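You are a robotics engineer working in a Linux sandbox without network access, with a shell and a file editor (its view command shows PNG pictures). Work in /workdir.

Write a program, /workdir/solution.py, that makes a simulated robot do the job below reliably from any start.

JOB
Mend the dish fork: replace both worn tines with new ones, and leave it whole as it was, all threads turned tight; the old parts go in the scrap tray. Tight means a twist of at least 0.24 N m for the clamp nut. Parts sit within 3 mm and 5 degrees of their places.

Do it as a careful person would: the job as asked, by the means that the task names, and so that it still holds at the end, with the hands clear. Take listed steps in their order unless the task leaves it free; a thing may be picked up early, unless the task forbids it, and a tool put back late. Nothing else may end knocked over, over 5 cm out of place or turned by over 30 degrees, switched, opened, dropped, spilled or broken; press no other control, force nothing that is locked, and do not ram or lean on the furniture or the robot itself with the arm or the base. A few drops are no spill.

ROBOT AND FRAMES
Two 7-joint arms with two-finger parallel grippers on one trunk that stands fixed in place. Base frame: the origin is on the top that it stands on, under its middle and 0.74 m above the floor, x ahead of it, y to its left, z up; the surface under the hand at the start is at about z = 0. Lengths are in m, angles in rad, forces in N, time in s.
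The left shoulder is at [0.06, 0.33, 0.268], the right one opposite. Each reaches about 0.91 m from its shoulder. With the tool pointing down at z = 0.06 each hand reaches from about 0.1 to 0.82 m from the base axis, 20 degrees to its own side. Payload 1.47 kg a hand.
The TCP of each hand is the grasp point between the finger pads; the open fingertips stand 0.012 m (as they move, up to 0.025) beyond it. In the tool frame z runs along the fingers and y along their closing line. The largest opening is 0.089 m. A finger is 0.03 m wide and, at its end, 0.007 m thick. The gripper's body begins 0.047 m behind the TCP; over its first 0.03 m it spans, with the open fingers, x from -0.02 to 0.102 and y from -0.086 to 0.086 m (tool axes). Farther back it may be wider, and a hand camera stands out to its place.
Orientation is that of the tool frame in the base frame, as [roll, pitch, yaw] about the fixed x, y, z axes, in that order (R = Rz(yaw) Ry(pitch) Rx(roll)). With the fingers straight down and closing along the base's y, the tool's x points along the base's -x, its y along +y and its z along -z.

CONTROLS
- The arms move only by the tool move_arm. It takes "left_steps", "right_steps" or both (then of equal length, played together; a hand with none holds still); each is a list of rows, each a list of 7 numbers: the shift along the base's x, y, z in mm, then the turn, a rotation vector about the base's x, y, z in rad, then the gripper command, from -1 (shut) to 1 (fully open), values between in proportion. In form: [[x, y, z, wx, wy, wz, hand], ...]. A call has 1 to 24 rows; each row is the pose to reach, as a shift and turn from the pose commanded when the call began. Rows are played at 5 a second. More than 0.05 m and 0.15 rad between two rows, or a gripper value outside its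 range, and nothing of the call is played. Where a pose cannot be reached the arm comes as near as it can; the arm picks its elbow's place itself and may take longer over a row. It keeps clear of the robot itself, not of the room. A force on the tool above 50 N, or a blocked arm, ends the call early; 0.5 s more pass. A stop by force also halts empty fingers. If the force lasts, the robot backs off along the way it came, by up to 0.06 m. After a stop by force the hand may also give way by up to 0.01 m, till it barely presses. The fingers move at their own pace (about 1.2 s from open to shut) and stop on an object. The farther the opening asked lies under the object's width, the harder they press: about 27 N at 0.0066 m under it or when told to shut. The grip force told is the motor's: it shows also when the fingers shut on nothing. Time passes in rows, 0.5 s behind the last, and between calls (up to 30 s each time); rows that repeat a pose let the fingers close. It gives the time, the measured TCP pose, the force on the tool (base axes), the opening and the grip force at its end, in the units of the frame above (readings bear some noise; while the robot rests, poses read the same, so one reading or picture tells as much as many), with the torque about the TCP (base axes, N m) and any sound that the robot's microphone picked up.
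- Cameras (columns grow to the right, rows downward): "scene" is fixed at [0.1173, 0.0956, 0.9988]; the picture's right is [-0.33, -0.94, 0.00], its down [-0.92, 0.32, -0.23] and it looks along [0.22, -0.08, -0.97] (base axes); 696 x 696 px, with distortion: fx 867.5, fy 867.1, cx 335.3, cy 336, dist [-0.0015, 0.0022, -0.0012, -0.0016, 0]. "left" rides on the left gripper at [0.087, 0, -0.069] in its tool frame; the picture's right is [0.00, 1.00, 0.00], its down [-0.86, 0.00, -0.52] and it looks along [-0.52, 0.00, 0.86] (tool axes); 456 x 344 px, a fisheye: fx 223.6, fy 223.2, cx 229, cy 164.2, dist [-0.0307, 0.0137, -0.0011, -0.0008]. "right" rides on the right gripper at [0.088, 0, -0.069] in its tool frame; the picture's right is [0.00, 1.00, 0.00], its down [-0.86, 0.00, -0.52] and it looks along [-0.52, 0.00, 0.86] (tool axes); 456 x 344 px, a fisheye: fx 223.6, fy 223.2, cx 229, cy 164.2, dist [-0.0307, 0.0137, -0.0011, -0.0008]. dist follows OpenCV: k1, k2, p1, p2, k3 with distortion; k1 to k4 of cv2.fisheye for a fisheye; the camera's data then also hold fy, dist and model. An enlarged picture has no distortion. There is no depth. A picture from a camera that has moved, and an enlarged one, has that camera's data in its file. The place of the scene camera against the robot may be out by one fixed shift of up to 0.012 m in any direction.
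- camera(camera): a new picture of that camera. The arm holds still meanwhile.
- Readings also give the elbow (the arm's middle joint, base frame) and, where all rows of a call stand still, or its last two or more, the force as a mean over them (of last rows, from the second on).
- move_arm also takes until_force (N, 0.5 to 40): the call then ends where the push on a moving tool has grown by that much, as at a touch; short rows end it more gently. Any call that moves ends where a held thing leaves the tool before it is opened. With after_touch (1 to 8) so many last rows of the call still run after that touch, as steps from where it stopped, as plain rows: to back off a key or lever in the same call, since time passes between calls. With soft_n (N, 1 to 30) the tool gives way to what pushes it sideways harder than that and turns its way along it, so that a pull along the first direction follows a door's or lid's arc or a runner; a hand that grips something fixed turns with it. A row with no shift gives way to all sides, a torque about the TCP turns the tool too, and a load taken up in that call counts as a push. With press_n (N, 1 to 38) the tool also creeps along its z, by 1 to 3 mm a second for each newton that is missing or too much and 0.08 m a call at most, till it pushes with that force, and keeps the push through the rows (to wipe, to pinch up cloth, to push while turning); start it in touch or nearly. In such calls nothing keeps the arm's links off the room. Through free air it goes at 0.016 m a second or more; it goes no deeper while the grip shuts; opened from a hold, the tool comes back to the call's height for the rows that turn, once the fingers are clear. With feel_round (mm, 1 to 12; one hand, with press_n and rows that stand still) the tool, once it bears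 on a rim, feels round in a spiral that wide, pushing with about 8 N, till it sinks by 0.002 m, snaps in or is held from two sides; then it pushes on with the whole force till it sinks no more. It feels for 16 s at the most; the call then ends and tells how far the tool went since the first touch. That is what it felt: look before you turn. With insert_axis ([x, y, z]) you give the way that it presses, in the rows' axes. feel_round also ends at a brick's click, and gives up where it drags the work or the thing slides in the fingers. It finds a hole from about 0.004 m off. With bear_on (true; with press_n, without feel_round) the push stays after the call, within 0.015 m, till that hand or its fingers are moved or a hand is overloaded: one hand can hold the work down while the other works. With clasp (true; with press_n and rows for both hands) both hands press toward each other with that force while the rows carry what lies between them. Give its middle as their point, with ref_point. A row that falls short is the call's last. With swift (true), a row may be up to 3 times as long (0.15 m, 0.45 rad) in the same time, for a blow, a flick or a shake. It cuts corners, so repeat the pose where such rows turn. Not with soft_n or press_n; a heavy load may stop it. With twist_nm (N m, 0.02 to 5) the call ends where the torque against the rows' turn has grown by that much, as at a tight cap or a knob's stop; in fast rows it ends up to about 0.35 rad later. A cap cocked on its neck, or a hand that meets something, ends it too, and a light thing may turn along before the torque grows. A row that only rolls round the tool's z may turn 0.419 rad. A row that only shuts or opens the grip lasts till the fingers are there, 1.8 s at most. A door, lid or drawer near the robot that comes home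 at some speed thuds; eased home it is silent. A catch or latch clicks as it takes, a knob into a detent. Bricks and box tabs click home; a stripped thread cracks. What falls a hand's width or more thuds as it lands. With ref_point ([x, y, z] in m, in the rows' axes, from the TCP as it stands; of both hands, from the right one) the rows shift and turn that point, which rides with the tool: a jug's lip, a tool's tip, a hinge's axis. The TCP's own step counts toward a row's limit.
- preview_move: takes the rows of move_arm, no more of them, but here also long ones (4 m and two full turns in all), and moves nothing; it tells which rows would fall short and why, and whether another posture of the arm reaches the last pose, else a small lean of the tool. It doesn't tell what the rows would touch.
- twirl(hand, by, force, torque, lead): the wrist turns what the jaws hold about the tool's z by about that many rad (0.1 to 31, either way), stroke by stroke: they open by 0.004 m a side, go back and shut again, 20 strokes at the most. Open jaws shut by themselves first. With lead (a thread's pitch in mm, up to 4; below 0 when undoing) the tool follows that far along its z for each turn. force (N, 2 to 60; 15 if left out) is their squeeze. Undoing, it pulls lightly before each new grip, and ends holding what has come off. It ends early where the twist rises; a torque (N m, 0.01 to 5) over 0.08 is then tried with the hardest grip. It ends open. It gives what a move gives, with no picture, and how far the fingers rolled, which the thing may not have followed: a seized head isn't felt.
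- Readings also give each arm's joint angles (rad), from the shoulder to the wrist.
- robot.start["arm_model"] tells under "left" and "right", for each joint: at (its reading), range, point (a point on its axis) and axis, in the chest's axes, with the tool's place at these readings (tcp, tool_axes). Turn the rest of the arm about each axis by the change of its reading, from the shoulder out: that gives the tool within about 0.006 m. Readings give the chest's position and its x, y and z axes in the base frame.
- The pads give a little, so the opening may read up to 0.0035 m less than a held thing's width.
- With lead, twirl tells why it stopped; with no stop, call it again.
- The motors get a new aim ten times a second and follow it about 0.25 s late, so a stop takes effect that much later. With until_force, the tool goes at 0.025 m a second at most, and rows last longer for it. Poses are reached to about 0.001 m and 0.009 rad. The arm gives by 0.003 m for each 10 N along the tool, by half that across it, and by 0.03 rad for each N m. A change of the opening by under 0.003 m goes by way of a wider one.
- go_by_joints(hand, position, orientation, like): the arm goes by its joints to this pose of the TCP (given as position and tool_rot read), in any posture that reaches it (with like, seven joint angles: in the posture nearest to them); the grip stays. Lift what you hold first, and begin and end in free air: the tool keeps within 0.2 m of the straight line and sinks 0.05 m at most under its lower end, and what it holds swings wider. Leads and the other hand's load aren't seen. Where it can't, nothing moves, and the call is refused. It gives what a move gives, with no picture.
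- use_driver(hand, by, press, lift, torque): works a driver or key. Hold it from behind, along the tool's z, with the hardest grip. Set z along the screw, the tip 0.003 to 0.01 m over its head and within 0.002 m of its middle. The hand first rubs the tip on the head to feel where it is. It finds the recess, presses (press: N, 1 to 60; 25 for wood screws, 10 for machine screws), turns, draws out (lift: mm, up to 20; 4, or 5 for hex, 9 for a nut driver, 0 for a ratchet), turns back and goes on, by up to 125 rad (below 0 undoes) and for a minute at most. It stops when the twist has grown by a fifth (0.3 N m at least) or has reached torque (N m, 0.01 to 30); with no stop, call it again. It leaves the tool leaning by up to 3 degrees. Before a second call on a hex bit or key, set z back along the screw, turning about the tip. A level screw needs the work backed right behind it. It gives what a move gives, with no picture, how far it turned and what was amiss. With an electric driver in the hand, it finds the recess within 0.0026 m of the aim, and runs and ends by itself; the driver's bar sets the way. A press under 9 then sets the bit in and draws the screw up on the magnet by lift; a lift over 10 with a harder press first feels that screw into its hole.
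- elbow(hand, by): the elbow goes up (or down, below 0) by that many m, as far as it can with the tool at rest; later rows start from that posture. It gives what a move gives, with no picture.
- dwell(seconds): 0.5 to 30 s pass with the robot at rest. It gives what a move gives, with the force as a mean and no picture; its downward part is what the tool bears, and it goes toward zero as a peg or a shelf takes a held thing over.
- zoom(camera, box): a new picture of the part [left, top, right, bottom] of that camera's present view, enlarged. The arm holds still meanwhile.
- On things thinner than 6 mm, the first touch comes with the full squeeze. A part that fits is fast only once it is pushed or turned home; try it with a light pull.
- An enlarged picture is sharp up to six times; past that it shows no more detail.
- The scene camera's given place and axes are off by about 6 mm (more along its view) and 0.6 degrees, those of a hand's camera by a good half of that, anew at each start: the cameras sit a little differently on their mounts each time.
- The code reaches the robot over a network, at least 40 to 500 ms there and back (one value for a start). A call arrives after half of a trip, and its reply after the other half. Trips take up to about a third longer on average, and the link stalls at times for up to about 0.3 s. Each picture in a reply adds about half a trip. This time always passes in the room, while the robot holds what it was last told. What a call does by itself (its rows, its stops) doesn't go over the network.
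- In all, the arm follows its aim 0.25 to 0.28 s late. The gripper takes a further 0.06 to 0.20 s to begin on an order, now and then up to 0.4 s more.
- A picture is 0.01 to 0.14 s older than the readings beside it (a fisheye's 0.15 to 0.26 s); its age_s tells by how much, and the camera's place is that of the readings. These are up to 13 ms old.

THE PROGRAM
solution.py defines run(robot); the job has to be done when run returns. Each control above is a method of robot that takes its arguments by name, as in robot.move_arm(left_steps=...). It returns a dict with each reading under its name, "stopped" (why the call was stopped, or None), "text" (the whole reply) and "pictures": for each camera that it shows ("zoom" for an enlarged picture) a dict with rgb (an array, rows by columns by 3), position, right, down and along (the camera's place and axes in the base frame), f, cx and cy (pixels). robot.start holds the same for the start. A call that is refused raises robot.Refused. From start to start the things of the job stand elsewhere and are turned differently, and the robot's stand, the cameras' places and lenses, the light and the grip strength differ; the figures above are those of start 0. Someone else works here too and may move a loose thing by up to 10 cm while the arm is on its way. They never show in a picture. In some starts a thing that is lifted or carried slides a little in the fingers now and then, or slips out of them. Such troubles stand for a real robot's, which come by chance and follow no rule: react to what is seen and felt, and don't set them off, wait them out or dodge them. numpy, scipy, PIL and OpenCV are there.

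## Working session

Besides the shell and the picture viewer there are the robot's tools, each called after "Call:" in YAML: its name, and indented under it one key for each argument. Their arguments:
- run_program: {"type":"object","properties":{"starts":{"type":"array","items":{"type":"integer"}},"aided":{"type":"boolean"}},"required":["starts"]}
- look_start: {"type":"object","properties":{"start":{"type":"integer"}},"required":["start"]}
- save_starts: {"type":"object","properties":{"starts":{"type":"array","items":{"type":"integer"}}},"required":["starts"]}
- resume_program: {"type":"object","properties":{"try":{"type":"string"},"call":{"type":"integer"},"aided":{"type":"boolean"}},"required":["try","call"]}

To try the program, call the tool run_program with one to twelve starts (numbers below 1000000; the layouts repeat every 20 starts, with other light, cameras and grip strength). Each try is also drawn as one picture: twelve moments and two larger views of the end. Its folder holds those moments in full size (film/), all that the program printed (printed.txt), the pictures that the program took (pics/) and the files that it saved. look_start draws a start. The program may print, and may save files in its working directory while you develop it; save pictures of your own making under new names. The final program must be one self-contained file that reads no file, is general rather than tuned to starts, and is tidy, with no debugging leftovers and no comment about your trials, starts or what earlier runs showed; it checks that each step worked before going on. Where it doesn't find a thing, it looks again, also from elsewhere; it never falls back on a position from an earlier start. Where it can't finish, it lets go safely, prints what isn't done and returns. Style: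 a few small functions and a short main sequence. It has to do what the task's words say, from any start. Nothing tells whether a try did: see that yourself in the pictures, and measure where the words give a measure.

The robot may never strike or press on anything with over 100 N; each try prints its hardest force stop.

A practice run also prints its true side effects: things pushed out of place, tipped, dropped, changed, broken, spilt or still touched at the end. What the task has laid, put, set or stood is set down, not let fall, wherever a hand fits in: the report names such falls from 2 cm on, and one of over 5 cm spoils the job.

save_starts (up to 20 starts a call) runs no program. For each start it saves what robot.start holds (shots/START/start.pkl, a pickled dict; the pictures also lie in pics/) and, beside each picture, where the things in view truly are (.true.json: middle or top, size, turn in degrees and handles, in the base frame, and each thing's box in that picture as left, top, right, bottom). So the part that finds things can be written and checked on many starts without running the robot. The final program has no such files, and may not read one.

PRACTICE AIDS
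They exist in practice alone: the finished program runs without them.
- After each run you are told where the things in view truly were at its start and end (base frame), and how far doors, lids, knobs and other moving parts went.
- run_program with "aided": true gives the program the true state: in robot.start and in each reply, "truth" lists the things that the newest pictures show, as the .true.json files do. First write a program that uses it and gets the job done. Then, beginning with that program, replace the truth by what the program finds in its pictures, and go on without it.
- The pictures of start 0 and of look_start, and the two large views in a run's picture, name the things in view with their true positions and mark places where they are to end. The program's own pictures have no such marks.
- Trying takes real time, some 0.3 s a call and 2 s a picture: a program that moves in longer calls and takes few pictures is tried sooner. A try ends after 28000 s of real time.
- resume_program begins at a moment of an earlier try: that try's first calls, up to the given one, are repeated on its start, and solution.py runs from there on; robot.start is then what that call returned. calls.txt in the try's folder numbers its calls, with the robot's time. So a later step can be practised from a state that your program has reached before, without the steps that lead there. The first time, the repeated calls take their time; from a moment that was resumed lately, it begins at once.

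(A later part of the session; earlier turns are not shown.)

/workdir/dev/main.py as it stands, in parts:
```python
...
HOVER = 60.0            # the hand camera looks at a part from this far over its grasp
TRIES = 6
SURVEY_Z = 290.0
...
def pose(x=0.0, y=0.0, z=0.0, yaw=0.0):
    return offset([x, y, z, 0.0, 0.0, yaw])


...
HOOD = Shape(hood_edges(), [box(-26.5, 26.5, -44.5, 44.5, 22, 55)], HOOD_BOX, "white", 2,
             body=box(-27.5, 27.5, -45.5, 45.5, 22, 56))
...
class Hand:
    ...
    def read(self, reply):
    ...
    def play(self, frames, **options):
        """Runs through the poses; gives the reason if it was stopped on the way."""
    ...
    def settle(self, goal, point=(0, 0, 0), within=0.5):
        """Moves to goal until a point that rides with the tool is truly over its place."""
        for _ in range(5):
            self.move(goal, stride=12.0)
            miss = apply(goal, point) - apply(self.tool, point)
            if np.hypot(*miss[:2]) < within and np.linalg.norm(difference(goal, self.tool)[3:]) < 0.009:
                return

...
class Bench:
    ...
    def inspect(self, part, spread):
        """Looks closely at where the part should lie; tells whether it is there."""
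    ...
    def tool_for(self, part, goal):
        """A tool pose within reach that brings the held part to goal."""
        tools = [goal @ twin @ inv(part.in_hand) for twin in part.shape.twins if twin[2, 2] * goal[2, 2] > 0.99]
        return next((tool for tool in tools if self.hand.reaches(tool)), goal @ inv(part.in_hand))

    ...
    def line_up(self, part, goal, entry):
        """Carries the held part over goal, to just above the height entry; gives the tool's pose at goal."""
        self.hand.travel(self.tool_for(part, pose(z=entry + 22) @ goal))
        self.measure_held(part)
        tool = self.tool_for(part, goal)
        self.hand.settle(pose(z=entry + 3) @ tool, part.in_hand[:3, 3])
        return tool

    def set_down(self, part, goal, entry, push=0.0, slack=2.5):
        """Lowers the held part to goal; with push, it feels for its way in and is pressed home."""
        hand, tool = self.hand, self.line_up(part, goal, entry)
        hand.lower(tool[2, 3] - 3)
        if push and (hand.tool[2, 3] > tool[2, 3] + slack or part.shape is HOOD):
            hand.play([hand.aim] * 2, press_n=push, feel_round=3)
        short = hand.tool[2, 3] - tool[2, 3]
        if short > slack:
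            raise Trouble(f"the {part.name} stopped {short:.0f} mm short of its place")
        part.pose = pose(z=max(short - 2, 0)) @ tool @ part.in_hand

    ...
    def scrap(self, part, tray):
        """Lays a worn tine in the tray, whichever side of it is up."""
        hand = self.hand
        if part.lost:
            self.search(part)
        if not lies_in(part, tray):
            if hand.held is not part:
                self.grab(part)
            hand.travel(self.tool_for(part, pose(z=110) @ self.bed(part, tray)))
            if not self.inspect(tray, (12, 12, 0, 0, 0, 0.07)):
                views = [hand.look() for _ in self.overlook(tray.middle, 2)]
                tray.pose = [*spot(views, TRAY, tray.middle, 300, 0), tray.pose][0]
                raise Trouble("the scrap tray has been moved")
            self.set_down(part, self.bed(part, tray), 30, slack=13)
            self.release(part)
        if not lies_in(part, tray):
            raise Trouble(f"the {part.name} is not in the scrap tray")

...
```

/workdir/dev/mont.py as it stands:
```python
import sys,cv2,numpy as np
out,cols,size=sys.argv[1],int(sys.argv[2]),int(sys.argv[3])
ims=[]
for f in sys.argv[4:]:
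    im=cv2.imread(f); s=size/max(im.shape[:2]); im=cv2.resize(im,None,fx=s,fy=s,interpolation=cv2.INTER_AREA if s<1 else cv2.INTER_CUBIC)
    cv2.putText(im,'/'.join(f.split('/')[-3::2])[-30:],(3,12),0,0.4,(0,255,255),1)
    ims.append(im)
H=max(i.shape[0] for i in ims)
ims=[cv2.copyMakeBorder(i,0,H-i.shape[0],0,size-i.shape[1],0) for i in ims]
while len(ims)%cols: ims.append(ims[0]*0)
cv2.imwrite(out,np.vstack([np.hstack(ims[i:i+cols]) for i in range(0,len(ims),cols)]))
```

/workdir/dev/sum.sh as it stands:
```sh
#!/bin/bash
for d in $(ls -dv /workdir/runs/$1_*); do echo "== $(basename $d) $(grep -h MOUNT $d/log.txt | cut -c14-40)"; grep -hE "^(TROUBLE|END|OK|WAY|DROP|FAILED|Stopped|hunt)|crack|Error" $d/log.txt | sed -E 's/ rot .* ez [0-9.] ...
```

```bash
cd /workdir && python dev/mont.py tmp/m.png 4 400 runs/017_start4/fit_027.jpg runs/017_start4/fit_04[2-9].jpg runs/017_start4/fit_050.jpg runs/017_start4/trouble_045_left.jpg 2>&1 | tail -1; ls runs/017_start4 | tr '\n' ' '
```

```text
calls.txt film film.png fit_001.jpg fit_001.pkl fit_002.jpg fit_002.pkl fit_003.jpg fit_003.pkl fit_004.jpg fit_004.pkl fit_005.jpg fit_005.pkl fit_006.jpg fit_006.pkl fit_007.jpg fit_007.pkl fit_008.jpg fit_008.pkl fit_009.jpg fit_009.pkl fit_010.jpg fit_010.pkl fit_011.jpg fit_011.pkl fit_012.jpg fit_012.pkl fit_013.jpg fit_013.pkl fit_014.jpg fit_014.pkl fit_015.jpg fit_015.pkl fit_016.jpg fit_016.pkl fit_017.jpg fit_017.pkl fit_018.jpg fit_018.pkl fit_019.jpg fit_019.pkl fit_020.jpg fit_020.pkl fit_021.jpg fit_021.pkl fit_022.jpg fit_022.pkl fit_023.jpg fit_023.pkl fit_024.jpg fit_024.pkl fit_025.jpg fit_025.pkl fit_026.jpg fit_026.pkl fit_027.jpg fit_027.pkl fit_029.jpg fit_029.pkl fit_030.jpg fit_030.pkl fit_031.jpg fit_031.pkl fit_032.jpg fit_032.pkl fit_033.jpg fit_033.pkl fit_034.jpg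 fit_034.pkl fit_035.jpg fit_035.pkl fit_036.jpg fit_036.pkl fit_037.jpg fit_037.pkl fit_038.jpg fit_038.pkl fit_039.jpg fit_039.pkl fit_040.jpg fit_040.pkl fit_041.jpg fit_041.pkl fit_042.jpg fit_042.pkl fit_043.jpg fit_043.pkl fit_044.jpg fit_044.pkl fit_046.jpg fit_046.pkl fit_047.jpg fit_047.pkl fit_049.jpg fit_049.pkl fit_050.jpg fit_050.pkl fit_051.jpg fit_051.pkl fit_052.jpg fit_052.pkl fit_053.jpg fit_053.pkl fit_054.jpg fit_054.pkl fit_055.jpg fit_055.pkl fit_056.jpg fit_056.pkl fit_057.jpg fit_057.pkl fit_058.jpg fit_058.pkl fit_059.jpg fit_059.pkl fit_060.jpg fit_060.pkl fit_061.jpg fit_061.pkl fit_062.jpg fit_062.pkl fit_063.jpg fit_063.pkl fit_064.jpg fit_064.pkl fit_065.jpg fit_065.pkl fit_066.jpg fit_066.pkl fit_067.jpg fit_067.pkl fit_068.jpg fit_068.pkl fit_069.jpg fit_069.pkl fit_070.jpg fit_070.pkl log.txt pics printed.txt solution.py trouble_028_left.jpg trouble_028_scene.jpg trouble_045_left.jpg trouble_045_scene.jpg trouble_048_left.jpg trouble_048_scene.jpg 
```

```bash
cd /workdir && for r in 012 013 014; do dev/sum.sh $r 70 2>/dev/null | grep -oE "T [0-9]* ?new tine stopped[^|]*|OK new tine[^|]*|^== [^ ]*" | tr '\n' '|' | sed 's/==/\n/g'; done; echo; grep -hE "fit [0-9]+ (NEW|WORN)_TINE.*,(8[0-9]|5[5-9])\.[0-9] yaw" runs/017_start6/log.txt | cut -c1-150; n=$(grep -n "set_down hood" runs/017_start6/log.txt | tail -1 | cut -d: -f1); sed -n "$n,\$p" runs/017_start6/log.txt | sed -E 's/ q \[.*ez [0-9.]+//' | cut -c1-330
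```

```text
 012_start0|
 012_start8|
 012_start14|
 013_start0|
 014_start1|T new tine stopped 17 mm short of its place|
 014_start2|
 014_start3|
 014_start4|
 014_start5|
 014_start6|
 014_start7|
 014_start9|
 014_start10|
 014_start14|
 014_start16|
 014_start17|
  fit 28 WORN_TINE (420.1,223.1,56.4 yaw 172.6 up [0.   0.01 1.  ]) share 1.00 d [ 0.21  0.34  0.   -0.   -0.   -0.01] cpu 0.2
  fit 29 WORN_TINE (420.4,223.1,56.8 yaw 172.7 up [-0.01  0.    1.  ]) share 1.00 d [ 0.48  0.31  0.41 -0.09 -0.9   0.02] cpu 0.4
  fit 35 WORN_TINE (422.2,260.4,55.3 yaw 172.3 up [-0. -0.  1.]) share 1.00 d [-0.15 -0.19  0.    0.   -0.   -0.23] cpu 0.3
  fit 36 WORN_TINE (422.4,260.4,55.6 yaw 172.3 up [-0.01 -0.    1.  ]) share 1.00 d [ 0.07 -0.21  0.3  -0.1  -0.83 -0.22] cpu 0.5
  fit 41 NEW_TINE (270.9,-101.1,86.7 yaw 90.1 up [-0. -0.  1.]) share 0.93 d [ 0.76 -0.42  1.12  0.    0.   -0.06] cpu 0.3
  fit 42 NEW_TINE (270.9,-101.3,86.9 yaw 90.1 up [-0.02 -0.    1.  ]) share 0.97 d [ 0.78 -0.62  1.36 -1.31 -0.11 -0.07] cpu 0.5
  fit 47 NEW_TINE (324.0,-99.7,86.6 yaw 90.2 up [-0.  0.  1.]) share 0.98 d [ 1.47  0.6   0.45 -0.    0.    0.16] cpu 0.3
  fit 48 NEW_TINE (324.1,-100.0,87.2 yaw 90.1 up [-0.02  0.    1.  ]) share 0.97 d [ 1.49  0.3   1.01 -1.34  0.06  0.14] cpu 0.6
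set_down hood [sim 797 real 1199]
    #244 799s move l [ 294.6 -279.4  166.3] rot -0.002 0.000 0.003 o 55.2 g 22 F [0.2, -0.6, 0.2] Tz -0.01  
    #245 802s move l [295.  -98.  165.8] rot -0.002 0.000 0.003 o 55.2 g 22 F [-0.7, 0.8, -1.1] Tz 0.02  
    #246 803s move l [295.4 -99.1 159.6] rot -0.002 0.000 0.003 o 55.2 g 22 F [0.5, 0.1, 0.1] Tz -0.02  
  fit 60 HOOD (295.6,-99.1,107.6 yaw 90.1 up [-0.  0.  1.]) share 0.90 d [-0.06  0.17  0.27 -0.    0.    0.1 ] cpu 0.3
  fit 61 HOOD (295.5,-99.2,107.5 yaw 90.1 up [-0.  0.  1.]) share 0.92 d [-0.15  0.11  0.24 -0.06  0.21  0.12] cpu 0.4
    #248 805s move l [ 295.2 -100.   140.3] rot 0.001 0.000 0.003 o 55.2 g 22 F [0.3, -0.5, -1.4] Tz 0.01  
    #249 811s move l [296.2 -99.9  93.3] rot -0.002 0.000 0.003 o 55.2 g 21 F [0.1, 0.1, 0.2] Tz -0.01 {'until_force': 4.0} 
    #250 812s move l [295.6 -99.8  89.4] rot 0.001 0.000 0.003 o 55.2 g 22 F [-1.7, 0.6, -1.0] Tz 0.02 {'until_force': 4.0} ['heard: snap', 'stopped in row 4 (left hand): the force on the tool changed ']
    #251 827s move l [ 295.7 -100.    88.2] rot 0.000 -0.007 0.005 o 55.2 g 22 F [-0.3, 0.1, 0.3] Tz -0.01 {'press_n': 22, 'feel_round': 3} ['the left tool went since the first touch: [0.0, 0.0, -0.0014]', 'stopped in row 2 (left hand): it sank and bears again, or is held from two sides; the commanded pose is now the measured on
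  down hood short -0.8
    #252 829s move l [ 295.7 -100.    88.2] rot 0.000 -0.007 0.005 o 72.2 g 0 F [0.4, 0.8, -0.2] Tz 0.01  
    #253 830s move l [ 295.1 -100.4  148.1] rot 0.000 -0.007 0.005 o 72.2 g 0 F [-0.2, 1.1, -0.2] Tz -0.04  
  fit 62 HOOD (295.9,-99.9,37.0 yaw 90.1 up [-0. -0.  1.]) share 0.94 d [ 0.09 -0.16  0.   -0.    0.    0.12] cpu 0.3
OK hood 0.2 0.1
    #255 833s move l [296.6 -99.3 289.5] rot 0.000 -0.007 0.005 o 72.2 g 0 F [-0.8, 0.6, 0.0] Tz 0.02  
END sim 833 real 1244
```

View /workdir/tmp/m.png

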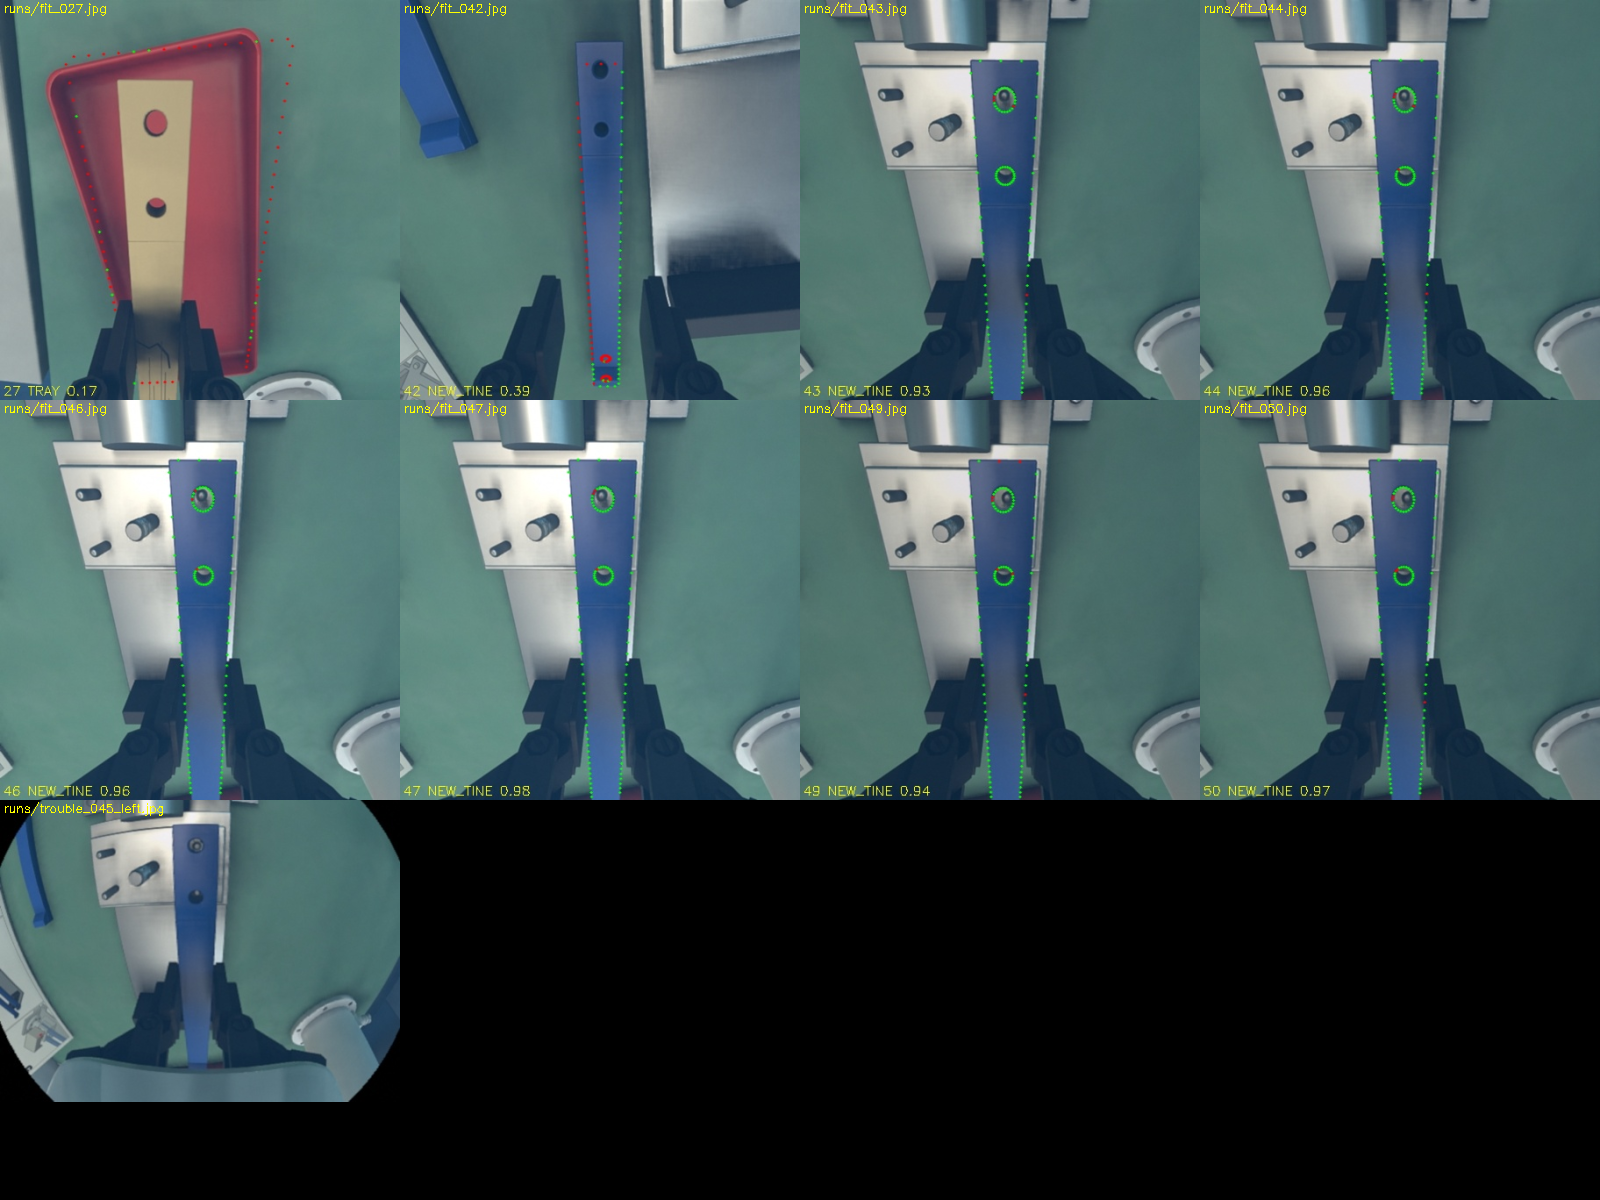

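```bash
cd /workdir && python - <<'E'
s=open('dev/main.py').read()
def rep(a,b):
    global s
    assert s.count(a)==1,(s.count(a),a)
    s=s.replace(a,b)
rep("TRIES = 6","TRIES = 8")
rep("""        tool = self.tool_for(part, goal)
        self.hand.settle(pose(z=entry + 3) @ tool, part.in_hand[:3, 3])
        return tool
""","""        beside = pose(yaw=2.4 * part.misses)[:2, 0] * 0.5 * (part.misses > 1)
        tool = self.tool_for(part, pose(*beside) @ goal)
        self.hand.settle(pose(z=entry + 3) @ tool, part.in_hand[:3, 3])
        return tool
""")
rep('''        """Carries the held part over goal, to just above the height entry; gives the tool's pose at goal."""
''','''        """Carries the held part over goal, to just above the height entry; gives the tool's pose at goal.

        After repeated misses it aims a little to one side after another.
        """
''')
rep("""        if push and (hand.tool[2, 3] > tool[2, 3] + slack or part.shape is HOOD):
            hand.play([hand.aim] * 2, press_n=push, feel_round=3)
        short = hand.tool[2, 3] - tool[2, 3]
        if short > slack:
""","""        if push:
            feel = {"feel_round": 3} if hand.tool[2, 3] > tool[2, 3] + slack else {}
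            hand.play([hand.aim] * 8, press_n=push, **feel)
        short = hand.tool[2, 3] - tool[2, 3]
        part.misses = part.misses + 1 if short > slack else 0
        if short > slack:
""")
rep("self.inspect(tray, (12, 12, 0, 0, 0, 0.07))","self.inspect(tray, (16, 16, 0, 0, 0, 0.2))")
rep("the scrap tray has been moved","the scrap tray is not where it was seen")
open('dev/main.py','w').write(s)
E
cat dev/main.py dev/hooks.py dev/dropper.py > solution.py && python -c "import solution" && rm -f log.txt
```

```text
(no output)
```

Call:
run_program:
  starts: [0,2,5,7,8,9,14,3]
  aided: true

```text
start 0: the program ran to its end; ended at 1508 s after 585 calls; force stops 0; side effects: none; picture: runs/018_start0/film.png
truly, at the start (base frame, m): new tine middle [0.381, 0.048, 0.009], turned -82.0 degrees; new tine middle [0.437, 0.018, 0.009], turned 87.0 degrees; fork hood middle [0.296, -0.1, 0.065], turned -90.0 degrees; worn tine middle [0.27, -0.011, 0.053], turned -90.0 degrees; worn tine middle [0.322, -0.011, 0.053], turned -90.0 degrees; scrap tray top [0.356, 0.259, 0.004], turned -86.0 degrees; scrap tray middle [0.356, 0.259, 0.015], turned -86.0 degrees; leaflet middle [0.625, -0.03, 0.133], turned -90.0 degrees
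truly, at the end (base frame, m): new tine middle [0.381, 0.048, 0.009], turned -82.0 degrees; new tine middle [0.439, 0.018, 0.009], turned 87.0 degrees; clamp plate middle [0.148, -0.103, 0.005], turned -122.0 degrees; clamp nut middle [0.168, -0.06, 0.009], turned 96.0 degrees; fork hood middle [0.181, -0.273, 0.046], turned -18.0 degrees; worn tine middle [0.268, -0.011, 0.053], turned -88.0 degrees; worn tine middle [0.357, 0.001, 0.034], turned -128.0 degrees; scrap tray top [0.356, 0.259, 0.004], turned -86.0 degrees; number tag middle [0.271, -0.56, 0.024], turned 0.0 degrees; tag holder middle [0.271, -0.56, 0.01], turned -90.0 degrees; thumb nut middle [0.356, -0.51, 0.009], turned 90.0 degrees; tag reader middle [0.356, -0.575, 0.008], turned -86.0 degrees; stop pin middle [0.361, -0.45, 0.011], turned 90.0 degrees; thumb nut middle [0.416, -0.51, 0.009], turned 90.0 degrees; stop pin middle [0.416, -0.45, 0.011], turned 90.0 degrees; stop bar middle [0.441, -0.6, 0.006], turned -2.0 degrees

start 2: the program ran to its end; ended at 1740 s after 634 calls; force stops 0; side effects: df worn2 was dropped, not set down; picture: runs/018_start2/film.png
truly, at the start (base frame, m): new tine middle [0.294, 0.126, 0.009], turned -15.0 degrees; new tine middle [0.469, 0.073, 0.009], turned 100.0 degrees; fork hood middle [0.296, -0.1, 0.065], turned -90.0 degrees; worn tine middle [0.27, -0.011, 0.053], turned -90.0 degrees; worn tine middle [0.322, -0.011, 0.053], turned -90.0 degrees; scrap tray top [0.402, 0.289, 0.004], turned -83.0 degrees; scrap tray middle [0.402, 0.289, 0.015], turned -83.0 degrees; leaflet middle [0.623, -0.05, 0.133], turned -90.0 degrees; stop pin middle [0.361, -0.45, 0.011], turned 90.0 degrees; stop pin middle [0.416,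 -0.45, 0.011], turned 90.0 degrees; yellow lane button middle [0.271, 0.554, 0.024], turned -90.0 degrees
truly, at the end (base frame, m): new tine middle [0.297, 0.119, 0.017], turned 0.0 degrees; new tine middle [0.469, 0.073, 0.009], turned 100.0 degrees; clamp plate middle [0.343, -0.294, 0.005], turned -65.0 degrees; clamp nut middle [0.529, -0.07, 0.009], turned -159.0 degrees; fork hood middle [0.136, -0.14, 0.028], turned -90.0 degrees; worn tine middle [0.268, -0.011, 0.053], turned -89.0 degrees; worn tine middle [0.15, 0.036, 0.006], turned -107.0 degrees; leaflet middle [0.642, -0.05, 0.133], turned -90.0 degrees; number tag middle [0.271, -0.56, 0.024], turned 0.0 degrees; tag holder middle [0.271, -0.56, 0.01], turned -90.0 degrees; thumb nut middle [0.356, -0.51, 0.009], turned 90.0 degrees; tag reader middle [0.356, -0.575, 0.008], turned -86.0 degrees; stop pin middle [0.361, -0.45, 0.011], turned 90.0 degrees; thumb nut middle [0.416, -0.51, 0.009], turned 90.0 degrees; stop pin middle [0.416, -0.45, 0.011], turned 90.0 degrees; stop bar middle [0.441, -0.6, 0.006], turned -2.0 degrees

start 5: the program ran to its end; ended at 3106 s after 1008 calls; force stops 0; side effects: df worn2 was dropped, not set down; picture: runs/018_start5/film.png
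truly, at the start (base frame, m): new tine middle [0.397, 0.176, 0.009], turned -88.0 degrees; new tine middle [0.458, 0.253, 0.009], turned 95.0 degrees; fork hood middle [0.296, 0.1, 0.065], turned -90.0 degrees; worn tine middle [0.27, 0.189, 0.053], turned -90.0 degrees; worn tine middle [0.322, 0.189, 0.053], turned -90.0 degrees; scrap tray top [0.263, 0.464, 0.004], turned -77.0 degrees; leaflet middle [0.604, 0.143, 0.133], turned -91.0 degrees; scrap tray middle [0.263, 0.464, 0.015], turned -77.0 degrees; stop pin middle [0.416, -0.25, 0.011], turned 90.0 degrees; stop pin middle [0.361, -0.25, 0.011], turned 90.0 degrees
truly, at the end (base frame, m):

start 7: the program ran to its end; ended at 2092 s after 740 calls; force stops 0; side effects: none; picture: runs/018_start7/film.png
truly, at the start (base frame, m): new tine middle [0.446, 0.153, 0.009], turned -96.0 degrees; new tine middle [0.161, 0.037, 0.009], turned -75.0 degrees; fork hood middle [0.296, 0.0, 0.065], turned -90.0 degrees; worn tine middle [0.27, 0.089, 0.053], turned -90.0 degrees; worn tine middle [0.322, 0.089, 0.053], turned -90.0 degrees; scrap tray top [0.268, 0.397, 0.004], turned -103.0 degrees; stop pin middle [0.416, -0.35, 0.011], turned 90.0 degrees; stop pin middle [0.361, -0.35, 0.011], turned 90.0 degrees; thumb nut middle [0.416, -0.41, 0.009], turned 90.0 degrees; thumb nut middle [0.356, -0.41, 0.009], turned 90.0 degrees; tag reader middle [0.356, -0.475, 0.008], turned -86.0 degrees; scrap tray middle [0.268, 0.397, 0.015], turned -103.0 degrees; stop bar middle [0.441, -0.5, 0.006], turned -2.0 degrees; number tag middle [0.271, -0.46, 0.024], turned 0.0 degrees; tag holder middle [0.271, -0.46, 0.01], turned -90.0 degrees; leaflet middle [0.62, 0.129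, 0.133], turned -91.0 degrees
truly, at the end (base frame, m): new tine middle [0.446, 0.153, 0.009], turned -96.0 degrees; new tine middle [0.209, 0.096, 0.006], turned -114.0 degrees; clamp plate middle [0.182, -0.199, 0.005], turned -103.0 degrees; clamp nut middle [0.309, 0.066, 0.014], turned -141.0 degrees; fork hood middle [0.137, 0.19, 0.028], turned -134.0 degrees; worn tine middle [0.271, 0.089, 0.053], turned -90.0 degrees; worn tine middle [0.322, 0.09, 0.053], turned -90.0 degrees; scrap tray top [0.268, 0.397, 0.004], turned -103.0 degrees; number tag middle [0.271, -0.46, 0.024], turned 0.0 degrees; tag holder middle [0.271, -0.46, 0.01], turned -90.0 degrees; lane frame middle [0.301, -0.712, 0.033], turned -90.0 degrees; tag reader middle [0.356, -0.475, 0.008], turned -86.0 degrees; thumb nut middle [0.356, -0.41, 0.009], turned 90.0 degrees; stop bar middle [0.441, -0.5, 0.006], turned -2.0 degrees; thumb nut middle [0.416, -0.41, 0.009], turned 90.0 degrees; stop pin middle [0.361, -0.35, 0.011], turned 90.0 degrees

start 8: the program ran to its end; ended at 4390 s after 1496 calls; force stops 0; side effects: df nut on the floor; df worn2 was dropped, not set down; picture: runs/018_start8/film.png
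truly, at the start (base frame, m): new tine middle [0.375, 0.275, 0.009], turned -91.0 degrees; new tine middle [0.429, 0.317, 0.009], turned -93.0 degrees; fork hood middle [0.296, 0.2, 0.065], turned -90.0 degrees; worn tine middle [0.27, 0.289, 0.053], turned -90.0 degrees; worn tine middle [0.322, 0.289, 0.053], turned -90.0 degrees; scrap tray top [0.246, 0.57, 0.004], turned -58.0 degrees; leaflet middle [0.603, 0.249, 0.133], turned -94.0 degrees; stop pin middle [0.361, -0.15, 0.011], turned 90.0 degrees; stop pin middle [0.416, -0.15, 0.011], turned 90.0 degrees; scrap tray middle [0.246, 0.57, 0.015], turned -58.0 degrees; thumb nut middle [0.416, -0.21, 0.009], turned 90.0 degrees; thumb nut middle [0.356, -0.21, 0.009], turned 90.0 degrees
truly, at the end (base frame, m): new tine middle [0.152, 0.015, 0.01], turned -75.0 degrees; new tine middle [0.429, 0.317, 0.009], turned -93.0 degrees; clamp plate middle [0.301, -0.043, 0.005], turned -116.0 degrees; fork hood middle [0.377, -0.08, 0.028], turned 169.0 degrees; worn tine middle [0.27, 0.289, 0.053], turned -90.0 degrees; worn tine middle [0.42, 0.033, 0.009], turned -72.0 degrees; scrap tray top [0.246, 0.57, 0.004], turned -58.0 degrees; lane frame middle [0.301, -0.512, 0.033], turned -90.0 degrees; guide rail middle [0.416, -0.52, 0.007], turned -91.0 degrees; lane roller middle [0.366, -0.744, 0.024], turned -90.0 degrees; guide rail middle [0.461, -0.52, 0.007], turned -89.0 degrees; lane roller middle [0.366, -0.786, 0.024], turned -90.0 degrees; number tag middle [0.271, -0.26, 0.024], turned 0.0 degrees; lane roller middle [0.366, -0.828, 0.024], turned -90.0 degrees

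start 9: the program ran to its end; ended at 5225 s after 1718 calls; force stops 0; side effects: df worn2 was dropped, not set down; picture: runs/018_start9/film.png
truly, at the start (base frame, m): new tine middle [0.159, 0.061, 0.009], turned -125.0 degrees; new tine middle [0.29, 0.201, 0.009], turned 0.0 degrees; fork hood middle [0.296, -0.05, 0.065], turned -90.0 degrees; worn tine middle [0.27, 0.039, 0.053], turned -90.0 degrees; worn tine middle [0.322, 0.039, 0.053], turned -90.0 degrees; scrap tray top [0.28, 0.351, 0.004], turned -112.0 degrees; stop pin middle [0.416, -0.4, 0.011], turned 90.0 degrees; scrap tray middle [0.28, 0.351, 0.015], turned -112.0 degrees; stop pin middle [0.361, -0.4, 0.011], turned 90.0 degrees; thumb nut middle [0.416, -0.46, 0.009], turned 90.0 degrees; thumb nut middle [0.356, -0.46, 0.009], turned 90.0 degrees; tag reader middle [0.356, -0.525, 0.008], turned -86.0 degrees; number tag middle [0.271, -0.51, 0.024], turned 0.0 degrees; stop bar middle [0.441, -0.55, 0.006], turned -2.0 degrees; tag holder middle [0.271, -0.51, 0.01], turned -90.0 degrees; yellow lane button middle [0.271, 0.604, 0.024], turned -90.0 degrees
truly, at the end (base frame, m): new tine middle [0.159, 0.061, 0.009], turned -125.0 degrees; new tine middle [0.416, -0.05, 0.006], turned -90.0 degrees; clamp plate middle [0.444, 0.003, 0.015], turned 148.0 degrees; clamp nut middle [0.175, -0.052, 0.009], turned -76.0 degrees; fork hood middle [0.457, -0.376, 0.028], turned -156.0 degrees; worn tine middle [0.27, 0.039, 0.053], turned -90.0 degrees; worn tine middle [0.445, 0.129, 0.01], turned -133.0 degrees; scrap tray top [0.28, 0.351, 0.004], turned -112.0 degrees; number tag middle [0.271, -0.51, 0.024], turned 0.0 degrees; tag holder middle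 [0.271, -0.51, 0.01], turned -90.0 degrees; tag reader middle [0.356, -0.525, 0.008], turned -86.0 degrees; thumb nut middle [0.356, -0.46, 0.009], turned 90.0 degrees; lane frame middle [0.301, -0.762, 0.033], turned -90.0 degrees; stop pin middle [0.361, -0.4, 0.011], turned 90.0 degrees; thumb nut middle [0.416, -0.46, 0.009], turned 90.0 degrees; stop bar middle [0.441, -0.55, 0.006], turned -2.0 degrees

start 14: the program ran to its end; ended at 5486 s after 1730 calls; force stops 0; side effects: df worn2 was dropped, not set down; picture: runs/018_start14/film.png
truly, at the start (base frame, m): new tine middle [0.108, 0.14, 0.009], turned 113.0 degrees; new tine middle [0.419, 0.138, 0.009], turned -59.0 degrees; fork hood middle [0.296, 0.1, 0.065], turned -90.0 degrees; worn tine middle [0.27, 0.189, 0.053], turned -90.0 degrees; worn tine middle [0.322, 0.189, 0.053], turned -90.0 degrees; scrap tray top [0.341, 0.516, 0.004], turned -106.0 degrees; leaflet middle [0.617, 0.177, 0.133], turned -90.0 degrees; scrap tray middle [0.341, 0.516, 0.015], turned -106.0 degrees; stop pin middle [0.416, -0.25, 0.011], turned 90.0 degrees; stop pin middle [0.361, -0.25, 0.011], turned 90.0 degrees
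truly, at the end (base frame, m): new tine middle [0.104, 0.144, 0.009], turned 113.0 degrees; new tine middle [0.416, 0.1, 0.009], turned -90.0 degrees; clamp plate middle [0.332, -0.056, 0.005], turned -55.0 degrees; clamp nut middle [0.482, 0.264, 0.009], turned -177.0 degrees; fork hood middle [0.08, 0.135, 0.036], turned -134.0 degrees; worn tine middle [0.27, 0.189, 0.053], turned -90.0 degrees; worn tine middle [0.326, 0.44, 0.009], turned -19.0 degrees; scrap tray top [0.341, 0.517, 0.004], turned -106.0 degrees; lane frame middle [0.301, -0.612, 0.033], turned -90.0 degrees; number tag middle [0.271, -0.36, 0.024], turned 0.0 degrees; guide rail middle [0.416, -0.62, 0.007], turned -91.0 degrees; tag holder middle [0.271, -0.36, 0.01], turned -90.0 degrees; leaflet middle [0.617, 0.177, 0.133], turned -90.0 degrees; tag reader middle [0.356, -0.375, 0.008], turned -86.0 degrees; guide rail middle [0.461, -0.62, 0.007], turned -89.0 degrees; stop bar middle [0.441, -0.4, 0.006], turned -2.0 degrees

start 3: the program ran to its end; ended at 4307 s after 1425 calls; force stops 0; side effects: none; picture: runs/018_start3/film.png
truly, at the start (base frame, m): new tine middle [0.369, 0.033, 0.009], turned -88.0 degrees; new tine middle [0.434, 0.057, 0.009], turned -89.0 degrees; fork hood middle [0.296, -0.1, 0.065], turned -90.0 degrees; worn tine middle [0.27, -0.011, 0.053], turned -90.0 degrees; worn tine middle [0.322, -0.011, 0.053], turned -90.0 degrees; scrap tray top [0.327, 0.318, 0.004], turned -77.0 degrees; leaflet middle [0.588, -0.07, 0.133], turned -90.0 degrees; scrap tray middle [0.327, 0.318, 0.015], turned -77.0 degrees
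truly, at the end (base frame, m): new tine middle [0.196, 0.041, 0.006], turned -90.0 degrees; new tine middle [0.434, 0.057, 0.009], turned -89.0 degrees; clamp plate middle [0.239, -0.29, 0.005], turned -85.0 degrees; clamp nut middle [0.293, -0.06, 0.02], turned 20.0 degrees; fork hood middle [0.136, -0.14, 0.028], turned -90.0 degrees; worn tine middle [0.27, -0.011, 0.053], turned -90.0 degrees; worn tine middle [0.371, -0.221, 0.01], turned -107.0 degrees; scrap tray top [0.327, 0.318, 0.004], turned -77.0 degrees; number tag middle [0.271, -0.56, 0.024], turned 0.0 degrees; tag holder middle [0.271, -0.56, 0.01], turned -90.0 degrees; thumb nut middle [0.356, -0.51, 0.009], turned 90.0 degrees; tag reader middle [0.356, -0.575, 0.008], turned -86.0 degrees; stop pin middle [0.361, -0.45, 0.011], turned 90.0 degrees; thumb nut middle [0.416, -0.51, 0.009], turned 90.0 degrees; stop pin middle [0.416, -0.45, 0.011], turned 90.0 degrees; stop bar middle [0.441, -0.6, 0.006], turned -2.0 degrees
```

```bash
cd /workdir; for d in $(ls -dv runs/018_*); do echo "== $d"; awk '/^DROP/{printf "\n%s :", $0; h=0;t=0} /^hunt/{h++; if(h<4) printf " h%s=%s", $2, $(NF-2)} /^TROUBLE/{t++} /^(OK rec|FAILED)/{printf " -> %s (hunts %d, troubles %d)", substr($0,1,70), h, t} /Error/{print}' $d/log.txt; echo; done
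```

```text
== runs/018_start0
 -> FAILED worn tine the worn tine has left the fingers (hunts 0, troubles 1)
DROP hood [-0.8 -0.5] : -> FAILED hood the left hand did not arrive (None) (hunts 0, troubles 9) -> FAILED nut the left hand did not arrive (None) (hunts 0, troubles 17) h47=0.64 h49=0.62 h51=0.60 -> FAILED new tine no room to grasp the new tine (hunts 7, troubles 25)
DROP clamp plate over : h63=0.34 h64=0.33 h65=0.27 -> FAILED clamp plate the left hand did not arrive (None) (hunts 24, troubles 9) -> FAILED hood the left hand did not arrive (None) (hunts 24, troubles 17) -> FAILED nut the left hand did not arrive (None) (hunts 24, troubles 25)
== runs/018_start2

DROP worn tine [0.6 0. ] : -> FAILED worn tine the left hand did not arrive (None) (hunts 0, troubles 9) -> FAILED hood the left hand did not arrive (None) (hunts 0, troubles 17)
DROP nut [0.9 0.2] : h46=0.56 h48=0.57 h50=0.57 -> OK recovered nut (hunts 4, troubles 2)
DROP new tine over : h61=0.67 -> FAILED new tine no room to set down the new tine (hunts 1, troubles 9)
DROP clamp plate [0.9 0.4] : h77=0.82 h79=0.88 h81=0.92 -> FAILED clamp plate no room to grasp the clamp plate (hunts 8, troubles 9) -> FAILED hood the left hand did not arrive (None) (hunts 8, troubles 17)
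DROP nut [0.6 0. ] : h103=0.55 h106=0.53 h107=0.60 -> FAILED nut the fingers met something on the way to the nut (hunts 11, troubles 9)
== runs/018_start3

DROP worn tine [0.6 0. ] : h28=0.40 h29=0.44 h30=0.39 -> FAILED worn tine the left hand did not arrive (None) (hunts 39, troubles 9) -> FAILED hood the left hand did not arrive (None) (hunts 39, troubles 17)
DROP nut over : h90=0.48 h91=0.49 h92=0.36 -> FAILED nut the left hand did not arrive (None) (hunts 34, troubles 9)
DROP new tine over : h135=0.26 h136=0.33 h137=0.52 -> OK recovered new tine (hunts 5, troubles 1)
DROP clamp plate [-0.9  0.4] : -> FAILED clamp plate the left hand did not arrive (None) (hunts 0, troubles 9) -> FAILED hood the left hand did not arrive (None) (hunts 0, troubles 17) h168=0.42 h169=0.35 h170=0.16 -> FAILED nut the left hand did not arrive (None) (hunts 36, troubles 25)
== runs/018_start5

DROP worn tine [-0.6  0. ] : -> FAILED worn tine the left hand did not arrive (None) (hunts 0, troubles 9) h37=0.75
DROP hood over : h40=0.30 h41=0.26 h42=0.24 -> FAILED hood the left hand did not arrive (None) (hunts 32, troubles 9)
DROP nut [-0.5  0.3] : h82=0.60 -> OK recovered nut (hunts 1, troubles 1)
DROP new tine [-0.8  0. ] : h94=0.73 -> FAILED new tine the left hand did not arrive (None) (hunts 1, troubles 9) -> FAILED clamp plate the left hand did not arrive (None) (hunts 1, troubles 17) h111=0.27 h112=0.25 -> FAILED hood the left hand did not arrive (None) (hunts 33, troubles 25)
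DROP nut over : h153=0.60 h155=0.60 h157=0.56 -> FAILED nut no room to grasp the nut (hunts 8, troubles 9)
== runs/018_start7
 -> FAILED worn tine no room to set down the worn tine (hunts 0, troubles 1)
DROP hood over : h31=0.31 h32=0.52 h33=0.21 -> FAILED hood the left hand did not arrive (None) (hunts 12, troubles 9) -> FAILED nut the left hand did not arrive (None) (hunts 12, troubles 10)
DROP new tine [0.9 0. ] : h65=0.59 h67=0.71 h69=0.75 -> FAILED new tine no room to grasp the new tine (hunts 8, troubles 9)
DROP clamp plate [-0.6  0.2] : -> FAILED clamp plate the left hand did not arrive (None) (hunts 0, troubles 9) h91=0.32 h92=0.33 h93=0.22 -> FAILED hood the left hand did not arrive (None) (hunts 12, troubles 17)
DROP nut over : h113=0.35 h114=0.41 h115=0.22 -> FAILED nut the left hand did not arrive (None) (hunts 12, troubles 9)
== runs/018_start8

DROP worn tine [-0.7  0. ] : h26=0.31 h27=0.43 h28=0.22 -> FAILED worn tine the worn tine was not found (hunts 48, troubles 9)
DROP hood [ 0.6 -0.5] : h84=0.81 h86=0.70 h88=0.72 -> FAILED hood no room to grasp the hood (hunts 8, troubles 9)
DROP nut [ 0.6 -0.1] : h102=0.60 -> OK recovered nut (hunts 1, troubles 1)
DROP new tine [-0.9  0. ] : -> FAILED new tine the left hand did not arrive (None) (hunts 0, troubles 9) h128=0.66 h131=0.66 h134=0.66
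DROP clamp plate [ 0.6 -0.2] : h150=0.46 h151=0.51 h152=0.34 -> FAILED clamp plate the left hand did not arrive (None) (hunts 24, troubles 9) -> FAILED hood no room to grasp the hood (hunts 32, troubles 17)
DROP nut over : h211=0.31 h212=0.27 h213=0.20 -> FAILED nut the left hand did not arrive (None) (hunts 21, troubles 9)
== runs/018_start9

DROP worn tine [-0.6  0. ] : h28=0.38 h29=0.42 h30=0.43 -> FAILED worn tine the worn tine was not found (hunts 48, troubles 9)
DROP hood [-0.8  0.3] : h86=0.75 h88=0.33 h89=0.32 -> FAILED hood the hood was not found (hunts 43, troubles 9)
DROP nut [-0.9 -0.1] : h139=0.62 -> OK recovered nut (hunts 1, troubles 1)
DROP new tine [0.5 0. ] : h147=0.56 -> OK recovered new tine (hunts 1, troubles 1)
DROP clamp plate over : h156=0.29 h157=0.31 h158=0.41 -> FAILED clamp plate no room to grasp the clamp plate (hunts 19, troubles 9) -> FAILED hood the hood was not found (hunts 67, troubles 17)
DROP nut [0.7 0.1] : h241=0.63 h256=0.79 -> OK recovered nut (hunts 2, troubles 3)
== runs/018_start14

DROP worn tine [-0.7  0. ] : h28=0.34 h29=0.30 h30=0.42 -> FAILED worn tine the left hand did not arrive (None) (hunts 32, troubles 9)
DROP hood over : h70=0.29 h71=0.24 h72=0.33 -> FAILED hood the left hand did not arrive (None) (hunts 32, troubles 9)
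DROP nut over : h112=0.30 h113=0.51 h114=0.29 -> FAILED nut no room to grasp the nut (hunts 28, troubles 9)
DROP new tine [-0.8  0. ] : h151=0.46 h152=0.45 h153=0.41 -> OK recovered new tine (hunts 5, troubles 1)
DROP clamp plate [0.6 0.2] : h164=0.45 h165=0.45 h166=0.27 -> FAILED clamp plate the left hand did not arrive (None) (hunts 32, troubles 9) -> FAILED hood the left hand did not arrive (None) (hunts 64, troubles 17) -> FAILED nut no room to grasp the nut (hunts 72, troubles 25)
```

```bash
cd /workdir && du -sh runs; for s in 0 2 3 5 7; do echo "== $s"; L=runs/018_start$s/log.txt; n=$(grep -n "did not arrive" $L | head -1 | cut -d: -f1); sed -n "$((n-5)),$((n+5))p" $L | sed -E 's/ F \[.*Tz [-0-9.]+//' | cut -c1-330; done
```

```text
2.9G	runs
== 0
    #117 393s move l [ 296.8 -280.2  166.7] rot -0.005 -0.003 -0.285 o 85.1 g 0 q [1.4, 0.7, -0.4, 1.2, 0.3, 1.2, 0.8] ez 0.45  
set_aside hood [sim 393 real 501]
search hood [sim 393 real 501]
    #118 394s move l [ 295.9 -280.5  209.6] rot -0.005 -0.003 -0.285 o 85.1 g 0 q [1.4, 0.7, -0.4, 1.1, 0.3, 1.3, 0.8] ez 0.46  
    #119 398s move l [ 211.4 -259.3  209.8] rot 0.002 0.000 -2.412 o 88.7 g 0 q [1.3, 0.5, -0.0, 1.4, 0.0, 1.2, -1.1] ez 0.50  ['left hand out of reach, approached as far as the arm can: row 18 (row 18: the arm would meet the other arm; short by 0.005 m and 0.14 rad)']
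TROUBLE 30 the left hand did not arrive (None)
    #122 401s move l [ 210.9 -259.6  240.5] rot 0.004 0.000 -2.410 o 88.7 g 0 q [1.3, 0.5, -0.0, 1.4, 0.0, 1.3, -1.1] ez 0.50 {'until_force': 15} 
set_aside hood [sim 401 real 511]
search hood [sim 401 real 511]
    #123 402s move l [ 202.  -256.8  222. ] rot -0.000 0.000 -2.651 o 88.7 g 0 q [1.3, 0.5, -0.0, 1.4, 0.0, 1.2, -1.3] ez 0.51  ['left hand out of reach, approached as far as the arm can: row 3 (row 3: the arm would meet the other arm; short by 0.013 m and 0.157 rad)']
TROUBLE 31 the left hand did not arrive (None)
== 2
    #100 394s move l [131.7  20.1 139.4] rot -0.020 0.005 -1.506 o 49.9 g 0 q [1.2, -0.4, 0.2, 2.7, 0.1, 0.8, -0.2] ez 0.56  
scrap worn tine [sim 394 real 510]
search worn tine [sim 394 real 510]
    #101 395s move l [132.   21.1 209.9] rot -0.020 0.005 -1.506 o 49.9 g 0 q [1.2, -0.5, 0.1, 2.6, 0.1, 1.1, -0.2] ez 0.55  
    #102 398s move l [ 71.6  19.8 210.6] rot -0.011 0.001 -2.781 o 88.8 g 0 q [1.5, -0.5, 0.0, 2.6, 0.0, 1.1, -1.3] ez 0.55  ["left hand out of reach, approached as far as the arm can: row 11 (row 11: the arm would meet the robot's body; short by 0.005 m and 0.105 rad)"]
TROUBLE 28 the left hand did not arrive (None)
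    #105 401s move l [ 72.5  19.8 240.2] rot -0.011 0.002 -2.779 o 88.8 g 0 q [1.5, -0.6, 0.0, 2.5, 0.0, 1.2, -1.3] ez 0.55 {'until_force': 15} 
scrap worn tine [sim 401 real 520]
search worn tine [sim 401 real 520]
    #106 403s move l [ 70.   19.6 225.6] rot -0.011 0.002 -2.824 o 88.8 g 0 q [1.5, -0.5, 0.0, 2.5, 0.0, 1.1, -1.3] ez 0.55  ["left hand out of reach, approached as far as the arm can: row 1 (row 1: the arm would meet the robot's body; short by 0.017 m and 0.052 rad)"]
TROUBLE 29 the left hand did not arrive (None)
== 3
    #355 1199s move l [ 302.7 -217.3  211.4] rot -0.001 -0.004 -1.152 o 88.6 g 0 q [1.0, 0.5, 0.2, 1.5, -0.1, 1.2, 0.1] ez 0.51  
    #357 1203s move l [ 354.4 -192.5  209.8] rot -0.004 0.000 0.419 o 88.6 g 0 q [1.1, 0.5, -0.0, 1.5, 0.0, 1.2, 1.5] ez 0.51  
    #359 1209s move l [ 267.1 -233.1  211. ] rot 0.002 -0.002 -1.941 o 88.6 g 0 q [1.0, 0.5, 0.3, 1.5, -0.2, 1.2, -0.6] ez 0.50  
hunt 60 WORN_TINE mid [ 376. -223.   11.] up [0.01 1.   0.03] share 0.54 cpu 14
    #361 1224s move l [ 206.1 -234.6  210.1] rot 0.005 -0.002 -2.417 o 88.6 g 0 q [1.0, 0.4, 0.4, 1.6, -0.2, 1.2, -1.0] ez 0.51  ['left hand out of reach, approached as far as the arm can: row 4 (row 4: the arm would meet the other arm; short by 0.005 m and 0.035 rad)']
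TROUBLE 61 the left hand did not arrive (None)
    #364 1227s move l [ 206.7 -236.2  240.2] rot 0.005 -0.002 -2.416 o 88.6 g 0 q [1.0, 0.4, 0.5, 1.5, -0.2, 1.3, -1.0] ez 0.52 {'until_force': 15} 
scrap worn tine [sim 1227 real 2071]
search worn tine [sim 1227 real 2071]
    #365 1229s move l [ 300.4 -223.3  209.7] rot -0.004 0.002 -2.620 o 88.6 g 0 q [0.9, 0.5, 0.4, 1.5, -0.2, 1.2, -1.3] ez 0.50  
    #367 1233s move l [ 361.9 -190.2  209.5] rot -0.006 0.006 -1.047 o 88.6 g 0 q [0.9, 0.5, 0.1, 1.5, -0.1, 1.2, 0.0] ez 0.50  
== 5
    #105 392s move l [ 97.2  39.4 140.2] rot -0.002 0.002 -1.303 o 49.8 g 0 q [1.2, -0.5, 0.2, 2.8, 0.2, 0.9, 0.0] ez 0.55  
scrap worn tine [sim 392 real 501]
search worn tine [sim 392 real 501]
    #106 393s move l [ 97.1  38.3 211. ] rot -0.004 0.002 -1.303 o 49.8 g 0 q [1.2, -0.6, 0.2, 2.6, 0.1, 1.1, 0.0] ez 0.53  
    #107 396s move l [ 43.   42.4 209.9] rot 0.004 0.002 -2.368 o 88.5 g 0 q [1.5, -0.6, 0.1, 2.6, 0.1, 1.1, -0.8] ez 0.53  ["left hand out of reach, approached as far as the arm can: row 9 (row 9: the arm would meet the robot's body; short by 0.003 m and 0.07 rad)"]
TROUBLE 28 the left hand did not arrive (None)
    #110 399s move l [ 43.6  42.3 239.4] rot 0.004 0.002 -2.367 o 88.5 g 0 q [1.5, -0.7, 0.1, 2.6, 0.1, 1.2, -0.8] ez 0.53 {'until_force': 15} 
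scrap worn tine [sim 399 real 512]
search worn tine [sim 399 real 512]
    #111 400s move l [ 41.6  42.3 238.2] rot 0.002 0.001 -2.402 o 88.5 g 0 q [1.5, -0.7, 0.1, 2.6, 0.1, 1.2, -0.8] ez 0.53  ["left hand out of reach, approached as far as the arm can: row 1 (row 1: the arm would meet the robot's body; short by 0.005 m and 0.087 rad)"]
TROUBLE 29 the left hand did not arrive (None)
== 7
    #149 507s move l [327.3 163.2 211.4] rot 0.001 0.002 -0.557 o 88.8 g 0 q [0.6, -0.5, -0.0, 2.6, -0.0, 1.1, 0.0] ez 0.55  
    #151 511s move l [311.7 264.5 210. ] rot 0.004 -0.004 1.014 o 88.8 g 0 q [0.1, -0.8, 0.1, 2.7, 0.1, 1.2, 1.2] ez 0.52  
    #153 516s move l [280.7 132.3 210.5] rot -0.004 0.002 -1.338 o 88.8 g 0 q [0.8, -0.6, -0.1, 2.6, -0.1, 1.1, -0.6] ez 0.54  
hunt 33 HOOD mid [102. 330.  38.] up [ 0.46 -0.02 -0.89] share 0.21 cpu 13
    #155 532s move l [ 215.5 -139.6  210.8] rot -0.004 0.000 -2.606 o 88.8 g 0 q [1.2, 0.1, 0.1, 2.0, -0.0, 1.1, -1.3] ez 0.56  ['left hand out of reach, approached as far as the arm can: row 11 (row 11: the arm would meet the other arm; short by 0.033 m and 0.122 rad)']
TROUBLE 34 the left hand did not arrive (None)
    #158 534s move l [ 215.6 -139.5  211.8] rot -0.002 -0.002 -2.604 o 88.8 g 0 q [1.2, 0.1, 0.1, 2.0, -0.0, 1.1, -1.3] ez 0.56 {'until_force': 15} ['left hand out of reach, approached as far as the arm can: row 1 (row 1: the arm would meet the other arm; short by 0.004 m and 0.0 rad)']
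set_aside hood [sim 534 real 762]
search hood [sim 534 real 762]
    #159 536s move l [202.1  -9.7 180.7] rot 0.004 0.000 -2.539 o 88.8 g 0 q [1.2, -0.3, 0.0, 2.5, 0.0, 0.9, -1.4] ez 0.56  
TROUBLE 35 the left hand did not arrive (None)
```

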